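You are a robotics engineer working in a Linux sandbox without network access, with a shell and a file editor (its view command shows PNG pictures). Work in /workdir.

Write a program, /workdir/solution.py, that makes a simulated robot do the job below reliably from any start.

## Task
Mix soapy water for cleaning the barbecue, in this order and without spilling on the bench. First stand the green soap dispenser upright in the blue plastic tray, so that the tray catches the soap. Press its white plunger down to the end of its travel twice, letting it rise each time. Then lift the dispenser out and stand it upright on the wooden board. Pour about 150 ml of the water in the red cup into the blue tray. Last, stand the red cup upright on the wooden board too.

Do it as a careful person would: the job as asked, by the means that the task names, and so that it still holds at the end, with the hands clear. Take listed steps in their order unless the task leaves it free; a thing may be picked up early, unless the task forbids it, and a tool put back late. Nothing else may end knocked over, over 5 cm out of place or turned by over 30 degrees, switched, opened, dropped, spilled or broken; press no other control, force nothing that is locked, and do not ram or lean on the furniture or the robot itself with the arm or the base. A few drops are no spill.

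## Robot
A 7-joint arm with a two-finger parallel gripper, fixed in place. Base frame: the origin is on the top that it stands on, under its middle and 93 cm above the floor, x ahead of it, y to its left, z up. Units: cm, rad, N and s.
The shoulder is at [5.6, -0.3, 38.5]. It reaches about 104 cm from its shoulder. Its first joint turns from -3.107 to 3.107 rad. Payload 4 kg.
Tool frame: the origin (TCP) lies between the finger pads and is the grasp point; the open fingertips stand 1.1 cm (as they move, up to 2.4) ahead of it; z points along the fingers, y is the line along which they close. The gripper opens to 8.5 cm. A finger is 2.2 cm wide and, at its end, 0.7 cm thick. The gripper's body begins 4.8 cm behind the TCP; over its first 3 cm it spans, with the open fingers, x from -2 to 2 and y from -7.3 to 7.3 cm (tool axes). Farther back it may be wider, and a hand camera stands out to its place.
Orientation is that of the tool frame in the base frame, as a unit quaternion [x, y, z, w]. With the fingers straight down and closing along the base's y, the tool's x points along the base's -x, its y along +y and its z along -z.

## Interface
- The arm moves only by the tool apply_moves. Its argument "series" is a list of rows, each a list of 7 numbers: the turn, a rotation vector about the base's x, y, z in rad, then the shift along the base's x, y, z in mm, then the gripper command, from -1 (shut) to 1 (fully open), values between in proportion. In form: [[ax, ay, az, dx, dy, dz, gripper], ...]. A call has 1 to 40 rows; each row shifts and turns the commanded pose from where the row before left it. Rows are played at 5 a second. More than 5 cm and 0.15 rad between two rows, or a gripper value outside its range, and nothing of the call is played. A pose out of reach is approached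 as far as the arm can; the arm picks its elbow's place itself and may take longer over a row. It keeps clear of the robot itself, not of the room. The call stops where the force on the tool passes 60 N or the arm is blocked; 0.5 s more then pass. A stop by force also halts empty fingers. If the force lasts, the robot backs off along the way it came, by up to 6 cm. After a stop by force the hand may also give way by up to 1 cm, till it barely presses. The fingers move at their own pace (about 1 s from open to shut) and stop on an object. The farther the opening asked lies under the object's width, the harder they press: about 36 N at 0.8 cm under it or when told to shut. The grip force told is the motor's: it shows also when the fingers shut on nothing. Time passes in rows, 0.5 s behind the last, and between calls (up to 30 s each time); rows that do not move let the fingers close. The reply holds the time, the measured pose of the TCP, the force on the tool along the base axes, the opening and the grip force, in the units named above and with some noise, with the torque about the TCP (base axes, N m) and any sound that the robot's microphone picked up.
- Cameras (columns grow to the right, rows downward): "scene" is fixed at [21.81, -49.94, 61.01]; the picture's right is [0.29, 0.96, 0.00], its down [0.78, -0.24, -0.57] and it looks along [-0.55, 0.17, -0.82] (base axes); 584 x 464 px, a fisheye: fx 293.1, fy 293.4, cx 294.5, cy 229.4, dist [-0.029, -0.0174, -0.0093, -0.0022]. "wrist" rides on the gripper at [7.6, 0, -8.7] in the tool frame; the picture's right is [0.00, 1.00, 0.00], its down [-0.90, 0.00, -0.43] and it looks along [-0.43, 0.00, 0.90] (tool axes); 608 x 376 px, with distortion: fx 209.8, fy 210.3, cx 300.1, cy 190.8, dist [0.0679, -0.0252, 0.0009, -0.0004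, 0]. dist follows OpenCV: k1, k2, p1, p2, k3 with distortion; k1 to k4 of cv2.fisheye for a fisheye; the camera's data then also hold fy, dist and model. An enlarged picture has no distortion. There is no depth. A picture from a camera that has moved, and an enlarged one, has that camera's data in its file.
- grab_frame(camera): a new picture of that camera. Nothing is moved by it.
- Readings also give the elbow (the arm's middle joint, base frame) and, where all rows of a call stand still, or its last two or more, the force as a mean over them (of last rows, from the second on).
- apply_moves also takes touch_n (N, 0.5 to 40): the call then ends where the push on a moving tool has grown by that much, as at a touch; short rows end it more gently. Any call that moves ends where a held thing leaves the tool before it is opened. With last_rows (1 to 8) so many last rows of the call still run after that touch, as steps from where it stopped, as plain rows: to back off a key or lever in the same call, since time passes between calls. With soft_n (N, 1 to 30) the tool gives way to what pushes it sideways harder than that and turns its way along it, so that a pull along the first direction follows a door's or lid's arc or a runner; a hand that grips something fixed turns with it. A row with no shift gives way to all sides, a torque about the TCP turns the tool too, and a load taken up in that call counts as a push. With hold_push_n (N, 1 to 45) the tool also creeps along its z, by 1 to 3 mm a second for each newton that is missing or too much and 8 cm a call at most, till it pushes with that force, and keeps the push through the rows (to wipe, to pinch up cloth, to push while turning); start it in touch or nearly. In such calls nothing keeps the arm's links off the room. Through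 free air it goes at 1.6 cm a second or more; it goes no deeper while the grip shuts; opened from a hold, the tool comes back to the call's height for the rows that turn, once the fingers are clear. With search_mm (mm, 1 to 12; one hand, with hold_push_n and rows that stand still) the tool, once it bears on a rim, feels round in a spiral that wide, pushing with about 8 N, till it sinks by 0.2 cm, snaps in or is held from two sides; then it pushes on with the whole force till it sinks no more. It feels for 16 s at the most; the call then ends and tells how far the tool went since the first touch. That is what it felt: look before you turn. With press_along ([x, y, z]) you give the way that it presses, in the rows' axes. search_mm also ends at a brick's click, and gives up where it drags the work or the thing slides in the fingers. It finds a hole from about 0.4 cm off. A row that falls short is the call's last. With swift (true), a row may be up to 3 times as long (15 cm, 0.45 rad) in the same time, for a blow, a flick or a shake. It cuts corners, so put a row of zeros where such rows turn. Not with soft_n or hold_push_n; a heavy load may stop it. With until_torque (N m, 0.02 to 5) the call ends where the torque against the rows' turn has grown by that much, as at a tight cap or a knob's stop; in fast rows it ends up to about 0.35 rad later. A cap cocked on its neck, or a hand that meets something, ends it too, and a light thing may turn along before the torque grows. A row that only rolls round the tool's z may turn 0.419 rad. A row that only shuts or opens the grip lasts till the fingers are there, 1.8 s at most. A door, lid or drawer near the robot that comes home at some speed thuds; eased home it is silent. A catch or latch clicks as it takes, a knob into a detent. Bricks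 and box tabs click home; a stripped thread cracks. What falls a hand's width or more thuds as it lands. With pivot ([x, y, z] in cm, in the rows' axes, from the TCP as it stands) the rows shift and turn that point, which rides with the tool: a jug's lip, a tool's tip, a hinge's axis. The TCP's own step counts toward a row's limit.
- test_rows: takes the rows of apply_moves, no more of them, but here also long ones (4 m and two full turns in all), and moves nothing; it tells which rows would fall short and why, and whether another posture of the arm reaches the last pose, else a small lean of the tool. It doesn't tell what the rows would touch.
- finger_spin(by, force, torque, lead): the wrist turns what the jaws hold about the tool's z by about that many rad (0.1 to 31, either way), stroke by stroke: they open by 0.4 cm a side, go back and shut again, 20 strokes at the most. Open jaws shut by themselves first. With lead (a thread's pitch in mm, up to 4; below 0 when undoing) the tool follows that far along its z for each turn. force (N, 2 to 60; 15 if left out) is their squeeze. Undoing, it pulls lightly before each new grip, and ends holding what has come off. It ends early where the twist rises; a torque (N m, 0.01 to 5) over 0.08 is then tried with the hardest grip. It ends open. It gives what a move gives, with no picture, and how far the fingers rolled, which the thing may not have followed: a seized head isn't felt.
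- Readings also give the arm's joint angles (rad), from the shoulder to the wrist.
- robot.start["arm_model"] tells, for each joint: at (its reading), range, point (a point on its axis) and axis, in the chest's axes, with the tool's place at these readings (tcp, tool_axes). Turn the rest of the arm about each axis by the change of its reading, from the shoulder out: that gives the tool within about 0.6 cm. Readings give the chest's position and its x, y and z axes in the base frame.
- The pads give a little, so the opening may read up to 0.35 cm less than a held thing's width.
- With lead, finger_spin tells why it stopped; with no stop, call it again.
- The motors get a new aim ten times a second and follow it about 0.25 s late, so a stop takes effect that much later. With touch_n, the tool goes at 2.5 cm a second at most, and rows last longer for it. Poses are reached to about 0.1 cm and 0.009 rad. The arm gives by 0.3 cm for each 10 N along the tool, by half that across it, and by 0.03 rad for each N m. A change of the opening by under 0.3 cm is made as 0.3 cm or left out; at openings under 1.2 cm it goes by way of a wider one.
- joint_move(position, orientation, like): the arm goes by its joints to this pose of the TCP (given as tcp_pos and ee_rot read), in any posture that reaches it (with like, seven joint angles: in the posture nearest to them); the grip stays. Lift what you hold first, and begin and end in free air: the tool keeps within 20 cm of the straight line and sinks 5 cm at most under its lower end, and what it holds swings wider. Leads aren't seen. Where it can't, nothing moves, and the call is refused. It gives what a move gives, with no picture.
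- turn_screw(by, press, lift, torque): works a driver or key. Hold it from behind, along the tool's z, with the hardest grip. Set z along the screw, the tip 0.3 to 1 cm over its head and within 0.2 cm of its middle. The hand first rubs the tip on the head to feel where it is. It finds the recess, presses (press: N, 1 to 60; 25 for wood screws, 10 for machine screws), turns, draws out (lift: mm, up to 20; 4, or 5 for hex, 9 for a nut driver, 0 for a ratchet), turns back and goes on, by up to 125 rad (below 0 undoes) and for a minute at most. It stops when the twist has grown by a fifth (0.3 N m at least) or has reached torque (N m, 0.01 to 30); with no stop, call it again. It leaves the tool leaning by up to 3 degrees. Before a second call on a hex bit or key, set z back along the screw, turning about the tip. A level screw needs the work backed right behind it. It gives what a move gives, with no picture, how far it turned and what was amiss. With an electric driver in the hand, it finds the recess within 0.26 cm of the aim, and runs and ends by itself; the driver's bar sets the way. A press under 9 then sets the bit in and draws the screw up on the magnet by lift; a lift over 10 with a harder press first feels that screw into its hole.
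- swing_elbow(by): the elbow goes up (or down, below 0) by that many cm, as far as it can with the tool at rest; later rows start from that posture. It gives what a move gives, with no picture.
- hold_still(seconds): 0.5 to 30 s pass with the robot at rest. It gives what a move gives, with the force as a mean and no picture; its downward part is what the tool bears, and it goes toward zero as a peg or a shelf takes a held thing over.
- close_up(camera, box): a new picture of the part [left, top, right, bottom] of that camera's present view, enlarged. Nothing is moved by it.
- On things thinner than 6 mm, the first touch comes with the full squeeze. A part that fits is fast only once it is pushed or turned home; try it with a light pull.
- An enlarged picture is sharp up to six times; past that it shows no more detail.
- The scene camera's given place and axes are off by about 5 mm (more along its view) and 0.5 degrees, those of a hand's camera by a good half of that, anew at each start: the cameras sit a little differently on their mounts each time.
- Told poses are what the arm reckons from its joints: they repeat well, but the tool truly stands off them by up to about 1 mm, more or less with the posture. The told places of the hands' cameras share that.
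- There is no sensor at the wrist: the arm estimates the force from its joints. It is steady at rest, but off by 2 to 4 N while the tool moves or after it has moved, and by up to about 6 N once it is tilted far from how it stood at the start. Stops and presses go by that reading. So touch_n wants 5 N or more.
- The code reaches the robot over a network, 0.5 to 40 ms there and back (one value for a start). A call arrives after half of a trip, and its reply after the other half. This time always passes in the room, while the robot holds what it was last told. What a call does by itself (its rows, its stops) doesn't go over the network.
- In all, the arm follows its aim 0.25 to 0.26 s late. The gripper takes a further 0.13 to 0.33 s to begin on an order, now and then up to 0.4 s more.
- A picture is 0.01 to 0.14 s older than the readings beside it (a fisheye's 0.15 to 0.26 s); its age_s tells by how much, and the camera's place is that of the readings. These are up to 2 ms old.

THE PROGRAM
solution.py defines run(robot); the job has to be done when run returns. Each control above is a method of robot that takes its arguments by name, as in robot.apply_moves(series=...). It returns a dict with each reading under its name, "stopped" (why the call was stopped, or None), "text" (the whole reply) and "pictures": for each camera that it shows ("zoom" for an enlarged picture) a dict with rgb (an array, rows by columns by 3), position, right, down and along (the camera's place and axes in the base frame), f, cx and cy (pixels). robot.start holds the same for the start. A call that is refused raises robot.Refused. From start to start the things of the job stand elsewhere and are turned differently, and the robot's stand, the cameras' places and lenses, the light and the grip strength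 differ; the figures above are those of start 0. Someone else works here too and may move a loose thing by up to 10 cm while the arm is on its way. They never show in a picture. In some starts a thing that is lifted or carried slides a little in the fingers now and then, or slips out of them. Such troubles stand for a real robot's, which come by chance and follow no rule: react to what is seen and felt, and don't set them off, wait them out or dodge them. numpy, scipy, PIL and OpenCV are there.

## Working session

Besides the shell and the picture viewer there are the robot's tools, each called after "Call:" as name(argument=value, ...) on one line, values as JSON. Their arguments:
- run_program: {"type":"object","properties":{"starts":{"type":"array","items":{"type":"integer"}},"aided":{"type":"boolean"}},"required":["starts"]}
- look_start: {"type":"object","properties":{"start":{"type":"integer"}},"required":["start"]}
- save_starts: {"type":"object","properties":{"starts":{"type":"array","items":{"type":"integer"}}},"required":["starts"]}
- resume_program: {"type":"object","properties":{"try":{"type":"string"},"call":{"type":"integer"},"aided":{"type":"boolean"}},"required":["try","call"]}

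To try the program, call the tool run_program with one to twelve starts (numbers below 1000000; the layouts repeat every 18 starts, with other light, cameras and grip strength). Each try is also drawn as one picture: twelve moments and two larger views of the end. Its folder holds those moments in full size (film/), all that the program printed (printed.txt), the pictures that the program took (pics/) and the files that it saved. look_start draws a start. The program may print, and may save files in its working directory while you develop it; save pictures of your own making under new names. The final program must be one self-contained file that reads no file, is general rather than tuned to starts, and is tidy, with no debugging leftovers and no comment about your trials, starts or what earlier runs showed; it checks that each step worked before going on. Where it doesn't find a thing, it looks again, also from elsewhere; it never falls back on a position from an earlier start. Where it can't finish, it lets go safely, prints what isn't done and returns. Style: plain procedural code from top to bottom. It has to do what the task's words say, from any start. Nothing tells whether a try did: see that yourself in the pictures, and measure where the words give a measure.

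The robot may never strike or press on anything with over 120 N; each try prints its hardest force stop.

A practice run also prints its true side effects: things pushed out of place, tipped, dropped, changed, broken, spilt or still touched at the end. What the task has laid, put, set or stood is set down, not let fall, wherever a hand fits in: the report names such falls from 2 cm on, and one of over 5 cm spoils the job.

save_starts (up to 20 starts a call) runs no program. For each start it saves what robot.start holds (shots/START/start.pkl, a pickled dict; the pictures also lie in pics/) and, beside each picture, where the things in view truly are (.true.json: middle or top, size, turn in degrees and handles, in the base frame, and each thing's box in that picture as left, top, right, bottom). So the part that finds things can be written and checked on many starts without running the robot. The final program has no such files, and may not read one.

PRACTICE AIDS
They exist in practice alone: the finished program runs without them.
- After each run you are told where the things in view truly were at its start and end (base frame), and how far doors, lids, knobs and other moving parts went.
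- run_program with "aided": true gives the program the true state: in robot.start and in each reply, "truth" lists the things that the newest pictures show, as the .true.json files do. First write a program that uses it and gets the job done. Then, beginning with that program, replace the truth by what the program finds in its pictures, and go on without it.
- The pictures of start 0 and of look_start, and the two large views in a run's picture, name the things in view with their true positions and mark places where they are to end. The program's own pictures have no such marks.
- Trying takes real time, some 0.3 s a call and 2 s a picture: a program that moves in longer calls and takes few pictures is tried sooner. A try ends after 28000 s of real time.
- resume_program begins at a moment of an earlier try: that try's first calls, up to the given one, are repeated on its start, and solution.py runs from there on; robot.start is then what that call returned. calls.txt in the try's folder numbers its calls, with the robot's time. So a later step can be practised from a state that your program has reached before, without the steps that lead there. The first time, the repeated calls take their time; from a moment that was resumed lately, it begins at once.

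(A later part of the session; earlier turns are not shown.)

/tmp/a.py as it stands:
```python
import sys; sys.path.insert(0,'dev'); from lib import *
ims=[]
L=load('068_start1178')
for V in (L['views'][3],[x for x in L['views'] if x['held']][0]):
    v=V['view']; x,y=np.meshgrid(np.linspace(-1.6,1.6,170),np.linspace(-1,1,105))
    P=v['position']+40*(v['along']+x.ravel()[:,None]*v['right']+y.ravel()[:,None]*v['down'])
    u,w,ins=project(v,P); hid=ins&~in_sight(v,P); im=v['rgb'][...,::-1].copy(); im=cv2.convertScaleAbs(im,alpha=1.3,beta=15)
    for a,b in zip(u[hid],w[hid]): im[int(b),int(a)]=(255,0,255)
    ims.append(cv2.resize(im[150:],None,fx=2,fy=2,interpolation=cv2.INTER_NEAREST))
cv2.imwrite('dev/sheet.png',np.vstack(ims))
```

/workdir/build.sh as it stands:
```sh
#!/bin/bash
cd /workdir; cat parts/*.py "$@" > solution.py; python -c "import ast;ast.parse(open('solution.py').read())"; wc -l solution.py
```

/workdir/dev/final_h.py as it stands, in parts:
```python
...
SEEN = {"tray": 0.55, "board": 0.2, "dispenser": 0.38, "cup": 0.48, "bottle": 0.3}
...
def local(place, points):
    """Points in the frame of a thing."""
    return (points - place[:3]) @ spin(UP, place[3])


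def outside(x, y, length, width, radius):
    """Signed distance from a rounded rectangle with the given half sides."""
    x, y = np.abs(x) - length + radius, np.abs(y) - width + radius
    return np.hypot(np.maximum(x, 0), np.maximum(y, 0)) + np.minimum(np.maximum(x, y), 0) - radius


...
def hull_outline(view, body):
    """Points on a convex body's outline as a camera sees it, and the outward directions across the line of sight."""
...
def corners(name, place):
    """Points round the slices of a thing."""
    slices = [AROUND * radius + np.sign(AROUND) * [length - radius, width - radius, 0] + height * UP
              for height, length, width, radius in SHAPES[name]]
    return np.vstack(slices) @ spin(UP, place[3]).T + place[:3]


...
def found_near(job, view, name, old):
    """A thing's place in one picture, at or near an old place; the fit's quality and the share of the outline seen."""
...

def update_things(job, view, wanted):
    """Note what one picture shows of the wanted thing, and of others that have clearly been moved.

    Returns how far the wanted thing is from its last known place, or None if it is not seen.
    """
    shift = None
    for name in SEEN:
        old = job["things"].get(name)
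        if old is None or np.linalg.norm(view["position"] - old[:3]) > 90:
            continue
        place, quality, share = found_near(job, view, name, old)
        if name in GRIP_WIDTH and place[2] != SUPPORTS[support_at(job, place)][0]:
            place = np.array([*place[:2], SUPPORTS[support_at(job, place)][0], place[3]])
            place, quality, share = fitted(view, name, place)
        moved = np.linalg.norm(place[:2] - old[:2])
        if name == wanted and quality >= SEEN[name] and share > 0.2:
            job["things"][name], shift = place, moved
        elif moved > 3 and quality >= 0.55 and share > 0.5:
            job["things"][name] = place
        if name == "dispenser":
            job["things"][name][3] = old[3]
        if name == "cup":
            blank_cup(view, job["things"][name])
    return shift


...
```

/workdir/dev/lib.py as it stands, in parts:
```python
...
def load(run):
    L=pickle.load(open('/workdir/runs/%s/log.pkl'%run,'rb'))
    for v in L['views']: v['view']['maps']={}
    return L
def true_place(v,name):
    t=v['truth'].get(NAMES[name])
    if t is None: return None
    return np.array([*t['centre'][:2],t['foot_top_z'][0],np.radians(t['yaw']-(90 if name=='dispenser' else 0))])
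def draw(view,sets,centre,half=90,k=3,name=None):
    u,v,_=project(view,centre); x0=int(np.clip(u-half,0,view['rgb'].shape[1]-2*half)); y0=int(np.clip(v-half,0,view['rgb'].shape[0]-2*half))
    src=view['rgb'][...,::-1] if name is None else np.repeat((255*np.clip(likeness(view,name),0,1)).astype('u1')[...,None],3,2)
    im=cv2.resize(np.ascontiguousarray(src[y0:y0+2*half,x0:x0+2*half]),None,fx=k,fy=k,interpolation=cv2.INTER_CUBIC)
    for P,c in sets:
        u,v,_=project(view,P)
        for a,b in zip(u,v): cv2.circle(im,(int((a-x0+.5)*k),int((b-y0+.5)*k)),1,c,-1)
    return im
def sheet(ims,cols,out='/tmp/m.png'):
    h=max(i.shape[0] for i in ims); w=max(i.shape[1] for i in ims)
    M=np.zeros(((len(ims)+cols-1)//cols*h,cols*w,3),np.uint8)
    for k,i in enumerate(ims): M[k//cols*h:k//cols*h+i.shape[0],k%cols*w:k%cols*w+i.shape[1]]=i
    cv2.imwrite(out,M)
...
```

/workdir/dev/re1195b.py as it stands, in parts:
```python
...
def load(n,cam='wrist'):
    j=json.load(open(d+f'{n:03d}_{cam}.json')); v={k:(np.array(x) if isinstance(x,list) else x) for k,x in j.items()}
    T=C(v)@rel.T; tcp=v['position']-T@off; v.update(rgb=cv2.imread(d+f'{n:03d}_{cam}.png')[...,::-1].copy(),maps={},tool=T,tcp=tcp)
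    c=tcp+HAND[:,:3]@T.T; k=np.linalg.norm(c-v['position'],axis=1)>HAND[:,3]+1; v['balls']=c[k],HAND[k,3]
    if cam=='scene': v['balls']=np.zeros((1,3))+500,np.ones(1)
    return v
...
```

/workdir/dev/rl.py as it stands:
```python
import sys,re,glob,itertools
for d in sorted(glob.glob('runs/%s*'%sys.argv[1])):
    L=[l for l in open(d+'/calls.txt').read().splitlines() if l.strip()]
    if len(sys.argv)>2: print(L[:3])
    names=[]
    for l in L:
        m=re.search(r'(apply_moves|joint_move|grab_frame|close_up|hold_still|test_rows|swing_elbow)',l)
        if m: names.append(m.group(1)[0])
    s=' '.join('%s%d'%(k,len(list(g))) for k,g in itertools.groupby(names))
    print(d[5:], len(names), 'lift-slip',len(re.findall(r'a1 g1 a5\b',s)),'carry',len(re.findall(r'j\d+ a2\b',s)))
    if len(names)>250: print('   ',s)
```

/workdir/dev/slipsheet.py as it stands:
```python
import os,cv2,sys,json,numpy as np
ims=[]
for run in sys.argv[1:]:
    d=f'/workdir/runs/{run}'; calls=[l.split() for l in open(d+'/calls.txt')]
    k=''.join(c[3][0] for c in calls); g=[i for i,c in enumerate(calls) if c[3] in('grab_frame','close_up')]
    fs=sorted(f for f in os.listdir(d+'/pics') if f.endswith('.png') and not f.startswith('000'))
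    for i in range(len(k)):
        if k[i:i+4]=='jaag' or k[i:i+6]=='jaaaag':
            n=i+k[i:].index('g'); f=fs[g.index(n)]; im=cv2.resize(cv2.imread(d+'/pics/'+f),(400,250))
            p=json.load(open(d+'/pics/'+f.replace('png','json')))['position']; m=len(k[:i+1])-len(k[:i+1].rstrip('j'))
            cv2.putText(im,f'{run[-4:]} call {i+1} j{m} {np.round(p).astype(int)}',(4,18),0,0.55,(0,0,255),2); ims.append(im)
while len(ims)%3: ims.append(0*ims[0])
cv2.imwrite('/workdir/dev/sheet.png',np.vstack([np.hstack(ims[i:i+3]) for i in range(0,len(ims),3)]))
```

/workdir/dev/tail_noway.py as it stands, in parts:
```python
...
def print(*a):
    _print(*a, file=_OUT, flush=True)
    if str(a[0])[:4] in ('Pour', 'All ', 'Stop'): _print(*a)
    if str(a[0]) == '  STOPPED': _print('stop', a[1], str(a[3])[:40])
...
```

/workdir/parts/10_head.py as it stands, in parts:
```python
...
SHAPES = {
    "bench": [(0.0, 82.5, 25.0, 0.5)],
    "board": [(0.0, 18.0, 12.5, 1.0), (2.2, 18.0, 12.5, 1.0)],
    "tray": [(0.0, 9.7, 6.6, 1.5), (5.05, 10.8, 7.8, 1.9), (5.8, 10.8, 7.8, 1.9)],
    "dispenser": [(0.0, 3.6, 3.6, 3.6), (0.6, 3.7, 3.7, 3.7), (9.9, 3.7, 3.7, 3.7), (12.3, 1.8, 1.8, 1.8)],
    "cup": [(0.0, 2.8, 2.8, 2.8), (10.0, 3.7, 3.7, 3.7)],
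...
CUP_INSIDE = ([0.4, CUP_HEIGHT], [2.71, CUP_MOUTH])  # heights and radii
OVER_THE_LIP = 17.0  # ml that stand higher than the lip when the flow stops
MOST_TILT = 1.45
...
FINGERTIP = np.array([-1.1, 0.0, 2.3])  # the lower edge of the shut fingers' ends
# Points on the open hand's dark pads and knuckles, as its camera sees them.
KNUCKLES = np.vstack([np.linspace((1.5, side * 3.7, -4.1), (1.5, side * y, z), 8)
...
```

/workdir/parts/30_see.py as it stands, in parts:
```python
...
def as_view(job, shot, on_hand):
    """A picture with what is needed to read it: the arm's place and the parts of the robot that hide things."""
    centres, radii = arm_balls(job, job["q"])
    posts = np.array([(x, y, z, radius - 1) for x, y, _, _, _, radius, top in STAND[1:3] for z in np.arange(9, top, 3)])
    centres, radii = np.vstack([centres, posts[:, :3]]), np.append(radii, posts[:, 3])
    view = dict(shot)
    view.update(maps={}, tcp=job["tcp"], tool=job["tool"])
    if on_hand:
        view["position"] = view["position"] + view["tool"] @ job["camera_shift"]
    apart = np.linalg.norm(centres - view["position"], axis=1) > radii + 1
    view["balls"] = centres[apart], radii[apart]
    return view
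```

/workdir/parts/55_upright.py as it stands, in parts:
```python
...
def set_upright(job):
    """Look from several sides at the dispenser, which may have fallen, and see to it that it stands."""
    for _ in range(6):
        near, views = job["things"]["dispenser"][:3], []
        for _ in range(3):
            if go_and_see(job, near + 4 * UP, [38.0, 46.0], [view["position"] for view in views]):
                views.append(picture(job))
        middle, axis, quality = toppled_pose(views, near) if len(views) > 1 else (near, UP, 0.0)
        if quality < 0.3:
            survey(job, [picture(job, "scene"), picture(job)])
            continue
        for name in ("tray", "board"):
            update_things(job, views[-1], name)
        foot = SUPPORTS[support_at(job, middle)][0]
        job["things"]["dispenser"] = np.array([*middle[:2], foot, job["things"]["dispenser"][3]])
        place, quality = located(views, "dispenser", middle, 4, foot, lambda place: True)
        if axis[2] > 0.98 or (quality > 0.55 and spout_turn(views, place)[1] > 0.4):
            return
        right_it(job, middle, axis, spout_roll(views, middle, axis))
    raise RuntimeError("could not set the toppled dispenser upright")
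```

```bash
cd /workdir && python - <<'EOF'
p='parts/10_head.py'; s=open(p).read()
old="# Points on the open hand's dark pads"
new='''# Further balls for what the palm and the knuckles hide from the hand camera.
BLIND = np.array([(x, side * y, -5.6, radius) for side in (-1, 1)
                  for x, y, radius in [(0.2, 0.9, 1.35), (0.9, 3.2, 1.1), (2.3, 5.0, 1.1)]])
'''+old
assert s.count(old)==1; open(p,'w').write(s.replace(old,new))
p='parts/30_see.py'; s=open(p).read()
old='''    centres, radii = np.vstack([centres, posts[:, :3]]), np.append(radii, posts[:, 3])
'''
new='''    centres = np.vstack([centres, posts[:, :3], job["tcp"] + BLIND[:, :3] @ job["tool"].T])
    radii = np.concatenate([radii, posts[:, 3], BLIND[:, 3]])
'''
assert old in s; open(p,'w').write(s.replace(old,new))
p='parts/55_upright.py'; s=open(p).read()
old='''        for name in ("tray", "board"):
            update_things(job, views[-1], name)
'''
new='''        for name in ("tray", "board"):  # a fall may have shifted them
            if outside(*local(job["things"][name], middle)[:2], *SHAPES[name][0][1:]) < 15:
                update_things(job, views[-1], name)
'''
assert old in s; open(p,'w').write(s.replace(old,new))
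# the logged views get the new balls too
s=open('dev/lib.py').read()
s=s.replace("    for v in L['views']: v['view']['maps']={}\n","""    for v in L['views']:
        w=v['view']; w['maps']={}; w['balls']=np.vstack([w['balls'][0],w['tcp']+BLIND[:,:3]@w['tool'].T]),np.append(w['balls'][1],BLIND[:,3])
"""); open('dev/lib.py','w').write(s)
s=open('dev/re1195b.py').read()
s=s.replace("    if cam=='scene'","    v['balls']=np.vstack([v['balls'][0],tcp+BLIND[:,:3]@T.T]),np.append(v['balls'][1],BLIND[:,3])\n    if cam=='scene'"); open('dev/re1195b.py','w').write(s)
EOF
python /tmp/a.py; OMP_NUM_THREADS=1 python dev/re1195b.py | grep -v "q0.00\|->"; cp dev/far1.npy dev/far0.npy; OMP_NUM_THREADS=1 timeout 500 python dev/far1.py; python -c "
import numpy as np; np.set_printoptions(precision=2,suppress=True,linewidth=150)
R=np.load('dev/far1.npy'); m=(R[:,0]==1)&(R[:,4]>1.45); print(R[m][:,1:])"
```

```text
survey [28.1 14.1  0.   2.3]
8 [13.  47.6 48.9] [28.  14.5  0.   2.3] q0.91 s1.00
13 [22.4 13.6 57. ] [28.6 13.8  0.   2.3] q0.91 s1.00
19 [ 16.1 -23.2  48.8] [28.  13.7  0.   2.3] q0.93 s1.00
60 [-6.4 44.6 41.9] [28.2 13.4  0.   2.3] q0.92 s0.04
75 [-4.5 53.1 50.8] [27.9 14.1  0.   2.3] q0.90 s0.04
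78 [-3.9 53.  43.2] [28.  14.2  0.   2.3] q0.94 s0.06
38
tray 0 35 66 [0.26 0.8  1.64 1.77] | strong 40 [1.53 1.58 1.77]
tray 35 45 174 [0.29 0.89 1.55 1.94] | strong 131 [1.43 1.87 1.94]
tray 45 55 151 [0.4  1.26 2.13 5.55] | strong 116 [1.67 1.98 5.55]
tray 55 65 48 [0.42 0.78 2.79 2.85] | strong 39 [1.03 2.72 2.85]
tray 65 90 8 [0.55 0.78 0.8  0.8 ] | strong 5 [0.52 0.71 0.77]
board 0 35 1 [0.03 0.03 0.03 0.03] | strong 0 []
board 35 45 19 [0.25 0.33 0.34 0.34] | strong 6 [0.21 0.23 0.34]
board 45 55 65 [0.31 0.61 1.07 1.33] | strong 5 [0.28 0.33 0.5 ]
board 55 65 44 [0.47 1.   2.11 2.34] | strong 4 [0.47 0.57 0.65]
board 65 90 122 [ 1.04  1.99  9.72 12.9 ] | strong 1 [1.75]
[[ 28.1    0.79   0.87   1.58 546.   153.  ]
 [ 28.04   0.79   0.89   1.53 546.   183.  ]
 [ 28.     0.77   0.88   1.77 546.   214.  ]
 [ 41.46   0.95   0.53   1.87 549.    83.  ]
 [ 41.45   0.95   0.53   1.94 549.    85.  ]
 [ 59.79   0.82   1.     2.85 556.    78.  ]
 [ 59.31   0.84   0.89   2.72 556.   105.  ]
 [ 48.79   0.94   1.     1.52 568.   149.  ]
 [ 51.15   0.93   0.44   2.29 574.   120.  ]
 [ 47.77   0.93   0.62   1.98 574.    86.  ]
 [ 53.95   0.95   1.     1.67 586.    74.  ]
 [ 54.5    0.96   1.     1.46 586.   111.  ]
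 [ 50.1    0.81   0.76   1.49 610.    95.  ]
 [ 51.3    0.97   1.     5.55 574.    70.  ]]
```

View /workdir/dev/sheet.png

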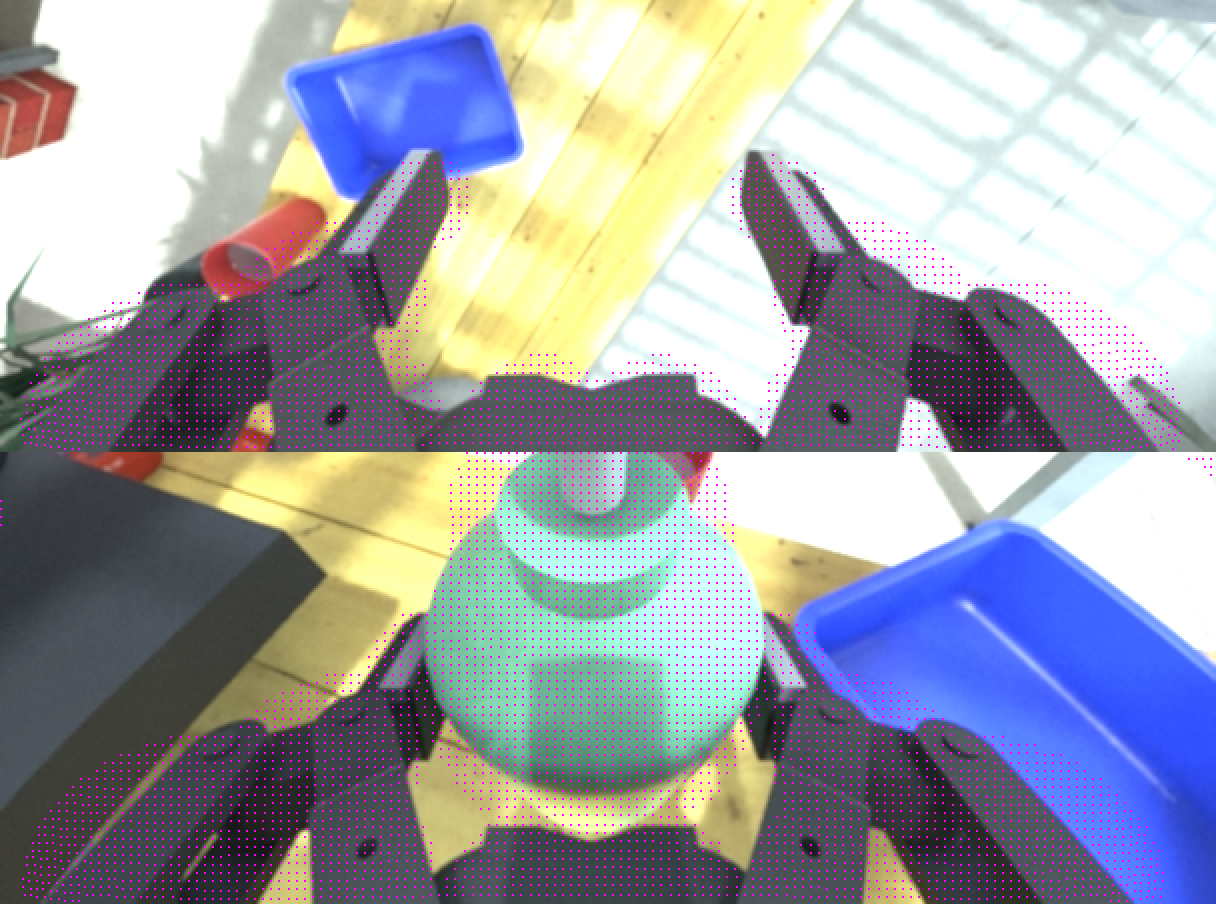

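```bash
cd /workdir && cat > /tmp/b.py <<'EOF'
import sys,os; sys.path.insert(0,'dev'); from lib import *
TH=pickle.load(open('dev/TH.pkl','rb')); ims=[]
for st,ns in((556,(78,105)),(574,(70,))):
  for f in sorted(glob.glob('runs/0[4-6]*_start%d/log.pkl'%st)):
    L=load(f.split('/')[1]); t=TH[st%18][NAMES['tray']]; T=np.array([*t['centre'][:2],0,np.radians(t['yaw'])])
    for V in L['views']:
        if V['n'] in ns and V['view'].get('model')!='fisheye' and 'tray' in V['things']:
            v=V['view']; p,q,s=found_near({'things':V['things']},v,'tray',V['things']['tray']); tp=true_place(V,'tray')
            print(f,V['n'],'start',T,'fit',p,'%.2f'%q,'truth now',tp)
            if np.linalg.norm(p[:2]-T[:2])>2.5: ims.append(draw(v,[(hull_outline(v,corners('tray',T))[0],(0,255,0)),(hull_outline(v,corners('tray',p))[0],(0,0,255))],T[:3],60,3))
cv2.imwrite('dev/sheet.png',np.hstack(ims))
EOF
python /tmp/b.py
```

```text
runs/051_start556/log.pkl 78 start [ 49.8 -41.8   0.    2.2] fit [ 48.49 -39.27   0.     2.16] 0.82 truth now [ 49.8 -41.8   0.    2.2]
runs/051_start556/log.pkl 105 start [ 49.8 -41.8   0.    2.2] fit [ 48.47 -39.42   0.     2.18] 0.84 truth now [ 49.8 -41.8   0.    2.2]
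runs/056_start574/log.pkl 70 start [ 49.8 -41.8   0.    2.2] fit [ 52.42 -46.69   0.     2.4 ] 0.97 truth now [ 52.7  -47.     0.     2.39]
```

View /workdir/dev/sheet.png

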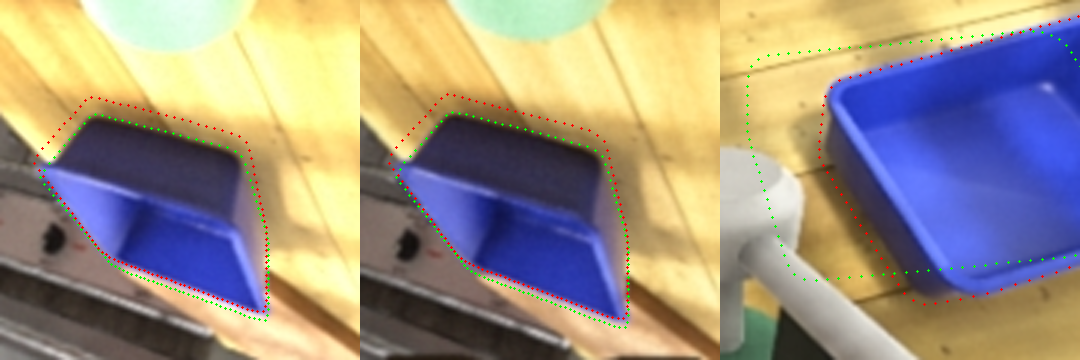

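```bash
cd /workdir && python - <<'EOF'
import glob
p=[f for f in glob.glob('parts/*.py') if 'def update_things' in open(f).read()][0]; s=open(p).read()
old='''        if name == wanted and quality >= SEEN[name] and share > 0.2:
            job["things"][name], shift = place, moved
        elif moved > 3 and quality >= 0.55 and share > 0.5:
'''
new='''        ray = view["position"] - old[:3]
        doubt = 0.035 * (ray @ ray) / max(ray[2], 1)  # a flat view tells little about distance
        if name == wanted and quality >= SEEN[name] and share > 0.2:
            job["things"][name], shift = place, moved
        elif moved > max(3, doubt) and quality >= 0.55 and share > 0.5:
'''
assert old in s; open(p,'w').write(s.replace(old,new))
EOF
./build.sh && awk 'length>120' solution.py | wc -l && cp solution.py dev/final_i.py && diff dev/final_h.py dev/final_i.py | grep -c '^>'
```

```text
1562 solution.py
0
11
```

Call:
run_program(starts=[1206,1207,1208,1209,1210,1211,1212,1213,1214,1215,1216,1217])

```text
start 1206: the program ran to its end; ended at 311 s after 199 calls; force stops 0; side effects: none; picture: runs/073_start1206/film.png
truly, at the start (base frame, cm): dish soap dispenser middle [5.4, 32.6, 6.6], turned -31.0 degrees; blue plastic tray middle [25.7, -12.6, 2.8], turned -171.0 degrees; dish soap pump middle [4.8, 31.5, 16.5], slid to -0.0 (shut 0.0, open 1.3); wooden board middle [18.2, -54.5, 1.1], turned -151.0 degrees; plastic cup middle [16.7, 28.0, 5.0], turned 10.0 degrees
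truly, at the end (base frame, cm): dish soap dispenser middle [27.3, -49.3, 8.8], turned -179.0 degrees; blue plastic tray middle [25.7, -12.6, 2.8], turned -171.0 degrees; dish soap pump middle [27.3, -48.1, 18.7], slid to -0.0 (shut 0.0, open 1.3); wooden board middle [18.2, -54.5, 1.1], turned -151.0 degrees; plastic cup middle [10.3, -52.4, 7.2], turned -127.0 degrees
truly, parts that move: dish soap pump slides from 0 (shut) to 13 (open) mm: -0 at the start, -0 to 13 on the way, -0 at the end; left grill knob turns from 0 (shut) to 180 (open) degrees: 0 at the start, 0 to 0 on the way, 0 at the end
Poured about 160 of 200 ml.
All steps are done.

start 1207: the program ran to its end; ended at 555 s after 339 calls; force stops 0; side effects: none; picture: runs/073_start1207/film.png
truly, at the start (base frame, cm): dish soap dispenser middle [21.1, 31.6, 6.6], turned 127.0 degrees; blue plastic tray middle [25.2, 53.4, 2.8], turned -124.0 degrees; dish soap pump middle [22.1, 32.4, 16.5], slid to -0.0 (shut 0.0, open 1.3); wooden board middle [64.8, 69.2, 1.1], turned 18.0 degrees; plastic cup middle [5.1, 36.8, 5.0], turned 118.0 degrees
truly, at the end (base frame, cm): dish soap dispenser middle [66.5, 64.0, 8.8], turned 81.0 degrees; blue plastic tray middle [25.2, 53.4, 2.8], turned -124.0 degrees; dish soap pump middle [67.7, 63.8, 18.7], slid to -0.0 (shut 0.0, open 1.3); wooden board middle [64.8, 69.2, 1.1], turned 18.0 degrees; plastic cup middle [52.0, 71.2, 7.2], turned -45.0 degrees
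truly, parts that move: dish soap pump slides from 0 (shut) to 13 (open) mm: -0 at the start, -0 to 13 on the way, -0 at the end
Poured about 165 of 204 ml.
All steps are done.

start 1208: the program ran to its end; ended at 332 s after 221 calls; force stops 0; side effects: none; picture: runs/073_start1208/film.png
truly, at the start (base frame, cm): dish soap dispenser middle [28.8, -34.6, 6.6], turned -128.0 degrees; blue plastic tray middle [49.1, -39.0, 2.8], turned 62.0 degrees; dish soap pump middle [27.8, -33.8, 16.5], slid to -0.0 (shut 0.0, open 1.3); wooden board middle [72.8, -65.4, 1.1], turned -51.0 degrees; plastic cup middle [27.2, -13.0, 5.0], turned 14.0 degrees
truly, at the end (base frame, cm): dish soap dispenser middle [68.5, -68.6, 8.8], turned 1.0 degrees; blue plastic tray middle [49.2, -39.0, 2.8], turned 62.0 degrees; dish soap pump middle [68.5, -69.8, 18.7], slid to -0.0 (shut 0.0, open 1.3); wooden board middle [72.8, -65.4, 1.1], turned -51.0 degrees; plastic cup middle [69.9, -53.1, 7.2], turned -86.0 degrees
truly, parts that move: dish soap pump slides from 0 (shut) to 13 (open) mm: -0 at the start, -0 to 13 on the way, -0 at the end
Poured about 148 of 201 ml.
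All steps are done.

start 1209: the program ran to its end; ended at 313 s after 207 calls; force stops 0; side effects: none; picture: runs/073_start1209/film.png
truly, at the start (base frame, cm): dish soap dispenser middle [32.7, 12.1, 6.6], turned 105.0 degrees; blue plastic tray middle [58.2, 8.8, 2.8], turned -153.0 degrees; dish soap pump middle [33.9, 12.4, 16.5], slid to -0.0 (shut 0.0, open 1.3); wooden board middle [102.3, 8.3, 1.1], turned -78.0 degrees; plastic cup middle [15.0, 31.7, 5.0], turned -56.0 degrees
truly, at the end (base frame, cm): dish soap dispenser middle [95.6, 17.7, 8.8], turned 41.0 degrees; blue plastic tray middle [58.2, 8.8, 2.8], turned -153.0 degrees; dish soap pump middle [96.4, 16.8, 18.7], slid to -0.0 (shut 0.0, open 1.3); wooden board middle [102.3, 8.3, 1.1], turned -78.0 degrees; plastic cup middle [99.4, -3.9, 7.2], turned 128.0 degrees
truly, parts that move: dish soap pump slides from 0 (shut) to 13 (open) mm: -0 at the start, -0 to 13 on the way, -0 at the end
Poured about 167 of 204 ml.
All steps are done.

start 1210: the program ran to its end; ended at 355 s after 222 calls; force stops 0; side effects: none; picture: runs/073_start1210/film.png
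truly, at the start (base frame, cm): dish soap dispenser middle [24.2, 18.8, 6.6], turned -44.0 degrees; blue plastic tray middle [28.1, 53.3, 2.8], turned -38.0 degrees; dish soap pump middle [23.3, 17.9, 16.5], slid to -0.0 (shut 0.0, open 1.3); wooden board middle [57.6, 72.7, 1.1], turned -88.0 degrees; plastic cup middle [20.0, 40.0, 5.0], turned -8.0 degrees
truly, at the end (base frame, cm): dish soap dispenser middle [57.5, 61.7, 8.8], turned 83.0 degrees; blue plastic tray middle [28.1, 53.3, 2.8], turned -38.0 degrees; dish soap pump middle [58.8, 61.5, 18.7], slid to -0.0 (shut 0.0, open 1.3); wooden board middle [57.6, 72.7, 1.1], turned -88.0 degrees; plastic cup middle [51.6, 77.9, 7.2], turned -116.0 degrees
truly, parts that move: dish soap pump slides from 0 (shut) to 13 (open) mm: -0 at the start, -0 to 13 on the way, -0 at the end; top bench drawer slides from 0 (shut) to 330 (open) mm: 0 at the start, 0 to 0 on the way, 0 at the end
Poured about 160 of 202 ml.
All steps are done.

start 1211: the program ran to its end; ended at 287 s after 181 calls; force stops 0; side effects: none; picture: runs/073_start1211/film.png
truly, at the start (base frame, cm): dish soap dispenser middle [46.4, 30.5, 6.6], turned -164.0 degrees; blue plastic tray middle [25.5, 46.9, 2.8], turned 128.0 degrees; dish soap pump middle [46.0, 31.7, 16.5], slid to -0.0 (shut 0.0, open 1.3); wooden board middle [54.4, 69.1, 1.1], turned 94.0 degrees; plastic cup middle [4.9, 45.9, 5.0], turned 33.0 degrees
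truly, at the end (base frame, cm): dish soap dispenser middle [55.4, 58.1, 8.8], turned 140.0 degrees; blue plastic tray middle [25.5, 46.9, 2.8], turned 128.0 degrees; dish soap pump middle [56.2, 59.0, 18.7], slid to -0.0 (shut 0.0, open 1.3); wooden board middle [54.4, 69.1, 1.1], turned 94.0 degrees; plastic cup middle [47.9, 74.3, 7.2], turned -81.0 degrees
truly, parts that move: dish soap pump slides from 0 (shut) to 13 (open) mm: -0 at the start, -0 to 13 on the way, -0 at the end; top bench drawer slides from 0 (shut) to 330 (open) mm: 0 at the start, 0 to 0 on the way, 0 at the end
Poured about 143 of 209 ml.
All steps are done.

start 1212: the program ran to its end; ended at 410 s after 259 calls; force stops 0; side effects: none; picture: runs/073_start1212/film.png
truly, at the start (base frame, cm): dish soap dispenser middle [5.7, -24.3, 6.6], turned -68.0 degrees; blue plastic tray middle [8.9, -42.6, 2.8], turned 11.0 degrees; dish soap pump middle [4.6, -24.8, 16.5], slid to -0.0 (shut 0.0, open 1.3); wooden board middle [11.0, -84.4, 1.1], turned -150.0 degrees; plastic cup middle [33.7, 1.1, 5.0], turned -74.0 degrees
truly, at the end (base frame, cm): dish soap dispenser middle [20.6, -78.7, 8.8], turned 8.0 degrees; blue plastic tray middle [8.9, -42.6, 2.8], turned 11.0 degrees; dish soap pump middle [20.8, -80.0, 18.7], slid to -0.0 (shut 0.0, open 1.3); wooden board middle [11.0, -84.4, 1.1], turned -150.0 degrees; plastic cup middle [6.1, -86.7, 7.2], turned 141.0 degrees
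truly, parts that move: dish soap pump slides from 0 (shut) to 13 (open) mm: -0 at the start, -0 to 13 on the way, -0 at the end; top bench drawer slides from 0 (shut) to 330 (open) mm: 0 at the start, 0 to 0 on the way, 0 at the end; left grill knob turns from 0 (shut) to 180 (open) degrees: 0 at the start, 0 to 0 on the way, 0 at the end
Poured about 158 of 205 ml.
All steps are done.

start 1213: the program ran to its end; ended at 347 s after 220 calls; force stops 0; side effects: none; picture: runs/073_start1213/film.png
truly, at the start (base frame, cm): dish soap dispenser middle [1.9, 49.2, 6.6], turned 119.0 degrees; blue plastic tray middle [28.1, 13.7, 2.8], turned 132.0 degrees; dish soap pump middle [3.0, 49.8, 16.5], slid to -0.0 (shut 0.0, open 1.3); wooden board middle [17.3, -35.9, 1.1], turned 167.0 degrees; plastic cup middle [21.1, 44.0, 5.0], turned -91.0 degrees
truly, at the end (base frame, cm): dish soap dispenser middle [6.2, -33.8, 8.8], turned -82.0 degrees; blue plastic tray middle [28.1, 13.7, 2.8], turned 132.0 degrees; dish soap pump middle [5.0, -34.0, 18.7], slid to -0.0 (shut 0.0, open 1.3); wooden board middle [17.3, -35.9, 1.1], turned 167.0 degrees; plastic cup middle [22.7, -37.2, 7.2], turned -41.0 degrees
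truly, parts that move: dish soap pump slides from 0 (shut) to 13 (open) mm: -0 at the start, -0 to 13 on the way, -0 at the end; top bench drawer slides from 0 (shut) to 330 (open) mm: 0 at the start, 0 to 0 on the way, 0 at the end
Poured about 152 of 196 ml.
All steps are done.

start 1214: the program ran to its end; ended at 307 s after 203 calls; force stops 0; side effects: none; picture: runs/073_start1214/film.png
truly, at the start (base frame, cm): dish soap dispenser middle [26.9, 21.1, 6.6], turned 90.0 degrees; blue plastic tray middle [45.9, 25.1, 2.8], turned 134.0 degrees; dish soap pump middle [28.1, 21.1, 16.5], slid to -0.0 (shut 0.0, open 1.3); wooden board middle [84.1, 22.6, 1.1], turned 34.0 degrees; plastic cup middle [23.9, 32.3, 5.0], turned -36.0 degrees
truly, at the end (base frame, cm): dish soap dispenser middle [88.9, 26.4, 8.8], turned 108.0 degrees; blue plastic tray middle [45.9, 25.1, 2.8], turned 134.0 degrees; dish soap pump middle [90.0, 26.8, 18.7], slid to -0.0 (shut 0.0, open 1.3); wooden board middle [84.1, 22.6, 1.1], turned 34.0 degrees; plastic cup middle [75.0, 16.8, 7.2], turned -117.0 degrees
truly, parts that move: dish soap pump slides from 0 (shut) to 13 (open) mm: -0 at the start, -0 to 13 on the way, -0 at the end; top bench drawer slides from 0 (shut) to 330 (open) mm: 0 at the start, 0 to 0 on the way, 0 at the end
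Poured about 152 of 207 ml.
All steps are done.

start 1215: the program ran to its end; ended at 440 s after 283 calls; force stops 0; side effects: none; picture: runs/073_start1215/film.png
truly, at the start (base frame, cm): dish soap dispenser middle [0.6, 33.3, 6.6], turned 52.0 degrees; blue plastic tray middle [28.0, 19.1, 2.8], turned -100.0 degrees; dish soap pump middle [1.6, 32.5, 16.5], slid to -0.0 (shut 0.0, open 1.3); wooden board middle [21.2, -37.8, 1.1], turned 70.0 degrees; plastic cup middle [14.9, 49.5, 5.0], turned 111.0 degrees
truly, at the end (base frame, cm): dish soap dispenser middle [24.7, -27.8, 8.8], turned -90.0 degrees; blue plastic tray middle [28.0, 19.1, 2.8], turned -100.0 degrees; dish soap pump middle [23.5, -27.7, 18.7], slid to -0.0 (shut 0.0, open 1.3); wooden board middle [21.2, -37.8, 1.1], turned 70.0 degrees; plastic cup middle [22.8, -50.2, 7.2], turned 178.0 degrees
truly, parts that move: dish soap pump slides from 0 (shut) to 13 (open) mm: -0 at the start, -0 to 13 on the way, -0 at the end
Poured about 151 of 200 ml.
All steps are done.

start 1216: the program ran to its end; ended at 345 s after 228 calls; force stops 0; side effects: none; picture: runs/073_start1216/film.png
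truly, at the start (base frame, cm): dish soap dispenser middle [47.9, 0.1, 6.6], turned 166.0 degrees; blue plastic tray middle [49.1, 24.6, 2.8], turned 89.0 degrees; dish soap pump middle [48.2, 1.3, 16.5], slid to -0.0 (shut 0.0, open 1.3); wooden board middle [82.8, 11.6, 1.1], turned 140.0 degrees; plastic cup middle [32.8, 29.9, 5.0], turned -69.0 degrees
truly, at the end (base frame, cm): dish soap dispenser middle [87.9, 8.6, 8.8], turned 78.0 degrees; blue plastic tray middle [49.1, 24.6, 2.8], turned 89.0 degrees; dish soap pump middle [89.1, 8.4, 18.7], slid to -0.0 (shut 0.0, open 1.3); wooden board middle [82.8, 11.6, 1.1], turned 140.0 degrees; plastic cup middle [73.5, 18.0, 7.2], turned -167.0 degrees
truly, parts that move: dish soap pump slides from 0 (shut) to 13 (open) mm: -0 at the start, -0 to 13 on the way, -0 at the end; top bench drawer slides from 0 (shut) to 330 (open) mm: 0 at the start, 0 to 0 on the way, 0 at the end
Poured about 162 of 200 ml.
All steps are done.

start 1217: the program ran to its end; ended at 288 s after 188 calls; force stops 0; side effects: none; picture: runs/073_start1217/film.png
truly, at the start (base frame, cm): dish soap dispenser middle [23.1, -19.7, 6.6], turned 83.0 degrees; blue plastic tray middle [52.3, -19.0, 2.8], turned 167.0 degrees; dish soap pump middle [24.3, -19.9, 16.5], slid to -0.0 (shut 0.0, open 1.3); wooden board middle [73.5, -58.2, 1.1], turned -108.0 degrees; plastic cup middle [37.2, 6.4, 5.0], turned 88.0 degrees
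truly, at the end (base frame, cm): dish soap dispenser middle [77.7, -48.0, 8.8], turned 42.0 degrees; blue plastic tray middle [52.4, -19.0, 2.8], turned 167.0 degrees; dish soap pump middle [78.6, -48.9, 18.7], slid to -0.0 (shut 0.0, open 1.3); wooden board middle [73.5, -58.2, 1.1], turned -108.0 degrees; plastic cup middle [66.8, -61.7, 7.2], turned -61.0 degrees
truly, parts that move: dish soap pump slides from 0 (shut) to 13 (open) mm: -0 at the start, -0 to 13 on the way, -0 at the end
Poured about 150 of 197 ml.
All steps are done.
```

```bash
cd /workdir && cat runs/06[0-9]_*/printed.txt runs/07*/printed.txt | grep "^Poured about" | awk '{print $3, $5}' | python -c "
import sys,numpy as np
a=np.loadtxt(sys.stdin); print(len(a),a.mean(0).round(1),a.std(0).round(1),np.percentile(a[:,0],[0,5,50,95,100]),np.corrcoef(a.T)[0,1].round(2))"; python dev/rl.py 073 | grep -v "^    " | awk '$4>0||$6>0'; python dev/slipsheet.py $(ls runs | grep "^07[0-3]"); python dev/rl.py 073_start1207 | tail -1
```

```text
86 [153.5 201.6] [4.9 3.3] [138. 145. 153. 161. 167.] -0.02
073_start1207 339 lift-slip 1 carry 2
    j6 g1 j2 g1 j2 g1 j6 g1 j5 g1 j3 g1 j8 g1 a1 g1 a7 g1 j2 g1 j8 g1 j2 g1 j1 g1 j7 g1 a1 g1 a3 g2 j2 a2 g1 j1 g1 j2 g1 j3 g1 j2 g1 j2 g1 a1 g1 a3 g2 j2 a2 g1 j2 g1 j14 g1 j11 g1 j1 g1 j8 g1 j8 g1 a1 g1 a3 g2 j7 g2 a5 j2 g1 j2 g1 a2 h1 a7 h1 a1 h1 a7 h1 a2 j2 g1 j3 g1 a1 g1 a5 g1 j3 g1 j6 g1 j3 g1 j1 g1 j6 g1 a1 g1 a3 g2 j7 g2 a4 g1 a2 j3 g1 j2 g1 j6 g1 a1 g1 a3 g2 j5 g1 h1 g1 c1 a2 h1 a1 h1 g1 c1 g1 j11 g2 a6 j2 g1 h1 g1 j1 g1
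```

View /workdir/dev/sheet.png

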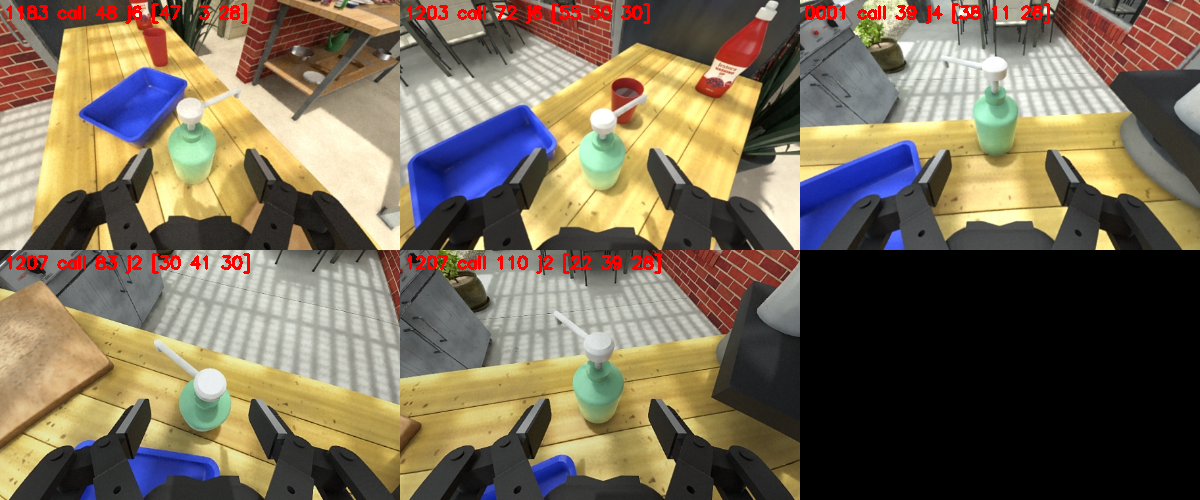

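```bash
cd /workdir && sed -i 's/^OVER_THE_LIP = 17.0/OVER_THE_LIP = 14.0/' parts/10_head.py && ./build.sh && cp solution.py dev/final_j.py && diff dev/final_i.py dev/final_j.py; awk 'length>120' solution.py | wc -l; grep -n "open(\|pickle\|truth\|imread\|imwrite\|debug\|TODO\|trial\|^import\|^from\|print(" solution.py; python - <<'EOF'
import ast,re
s=open('/workdir/solution.py').read(); t=ast.parse(s)
names=[n.name for n in t.body if isinstance(n,ast.FunctionDef)]+[x.id for n in t.body if isinstance(n,ast.Assign) for tg in n.targets for x in ast.walk(tg) if isinstance(x,ast.Name)]
print('unused:',[n for n in names if len(re.findall(r'\b%s\b'%n,s))<2])
EOF
```

```text
1562 solution.py
33c33
< OVER_THE_LIP = 17.0  # ml that stand higher than the lip when the flow stops
---
> OVER_THE_LIP = 14.0  # ml that stand higher than the lip when the flow stops
0
7:import cv2
8:import numpy as np
9:from scipy.spatial.distance import cdist
10:from scipy.spatial.transform import Rotation
1528:            print(f"Poured about {full - left:.0f} of {full:.0f} ml.")
1531:            print("Poured by the cup's tilt; the level afterwards did not confirm the amount.")
1559:        print("All steps are done.")
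1562:        print(f"Stopped: {trouble}. Not done: {'; '.join(to_do)}.")
unused: []
```

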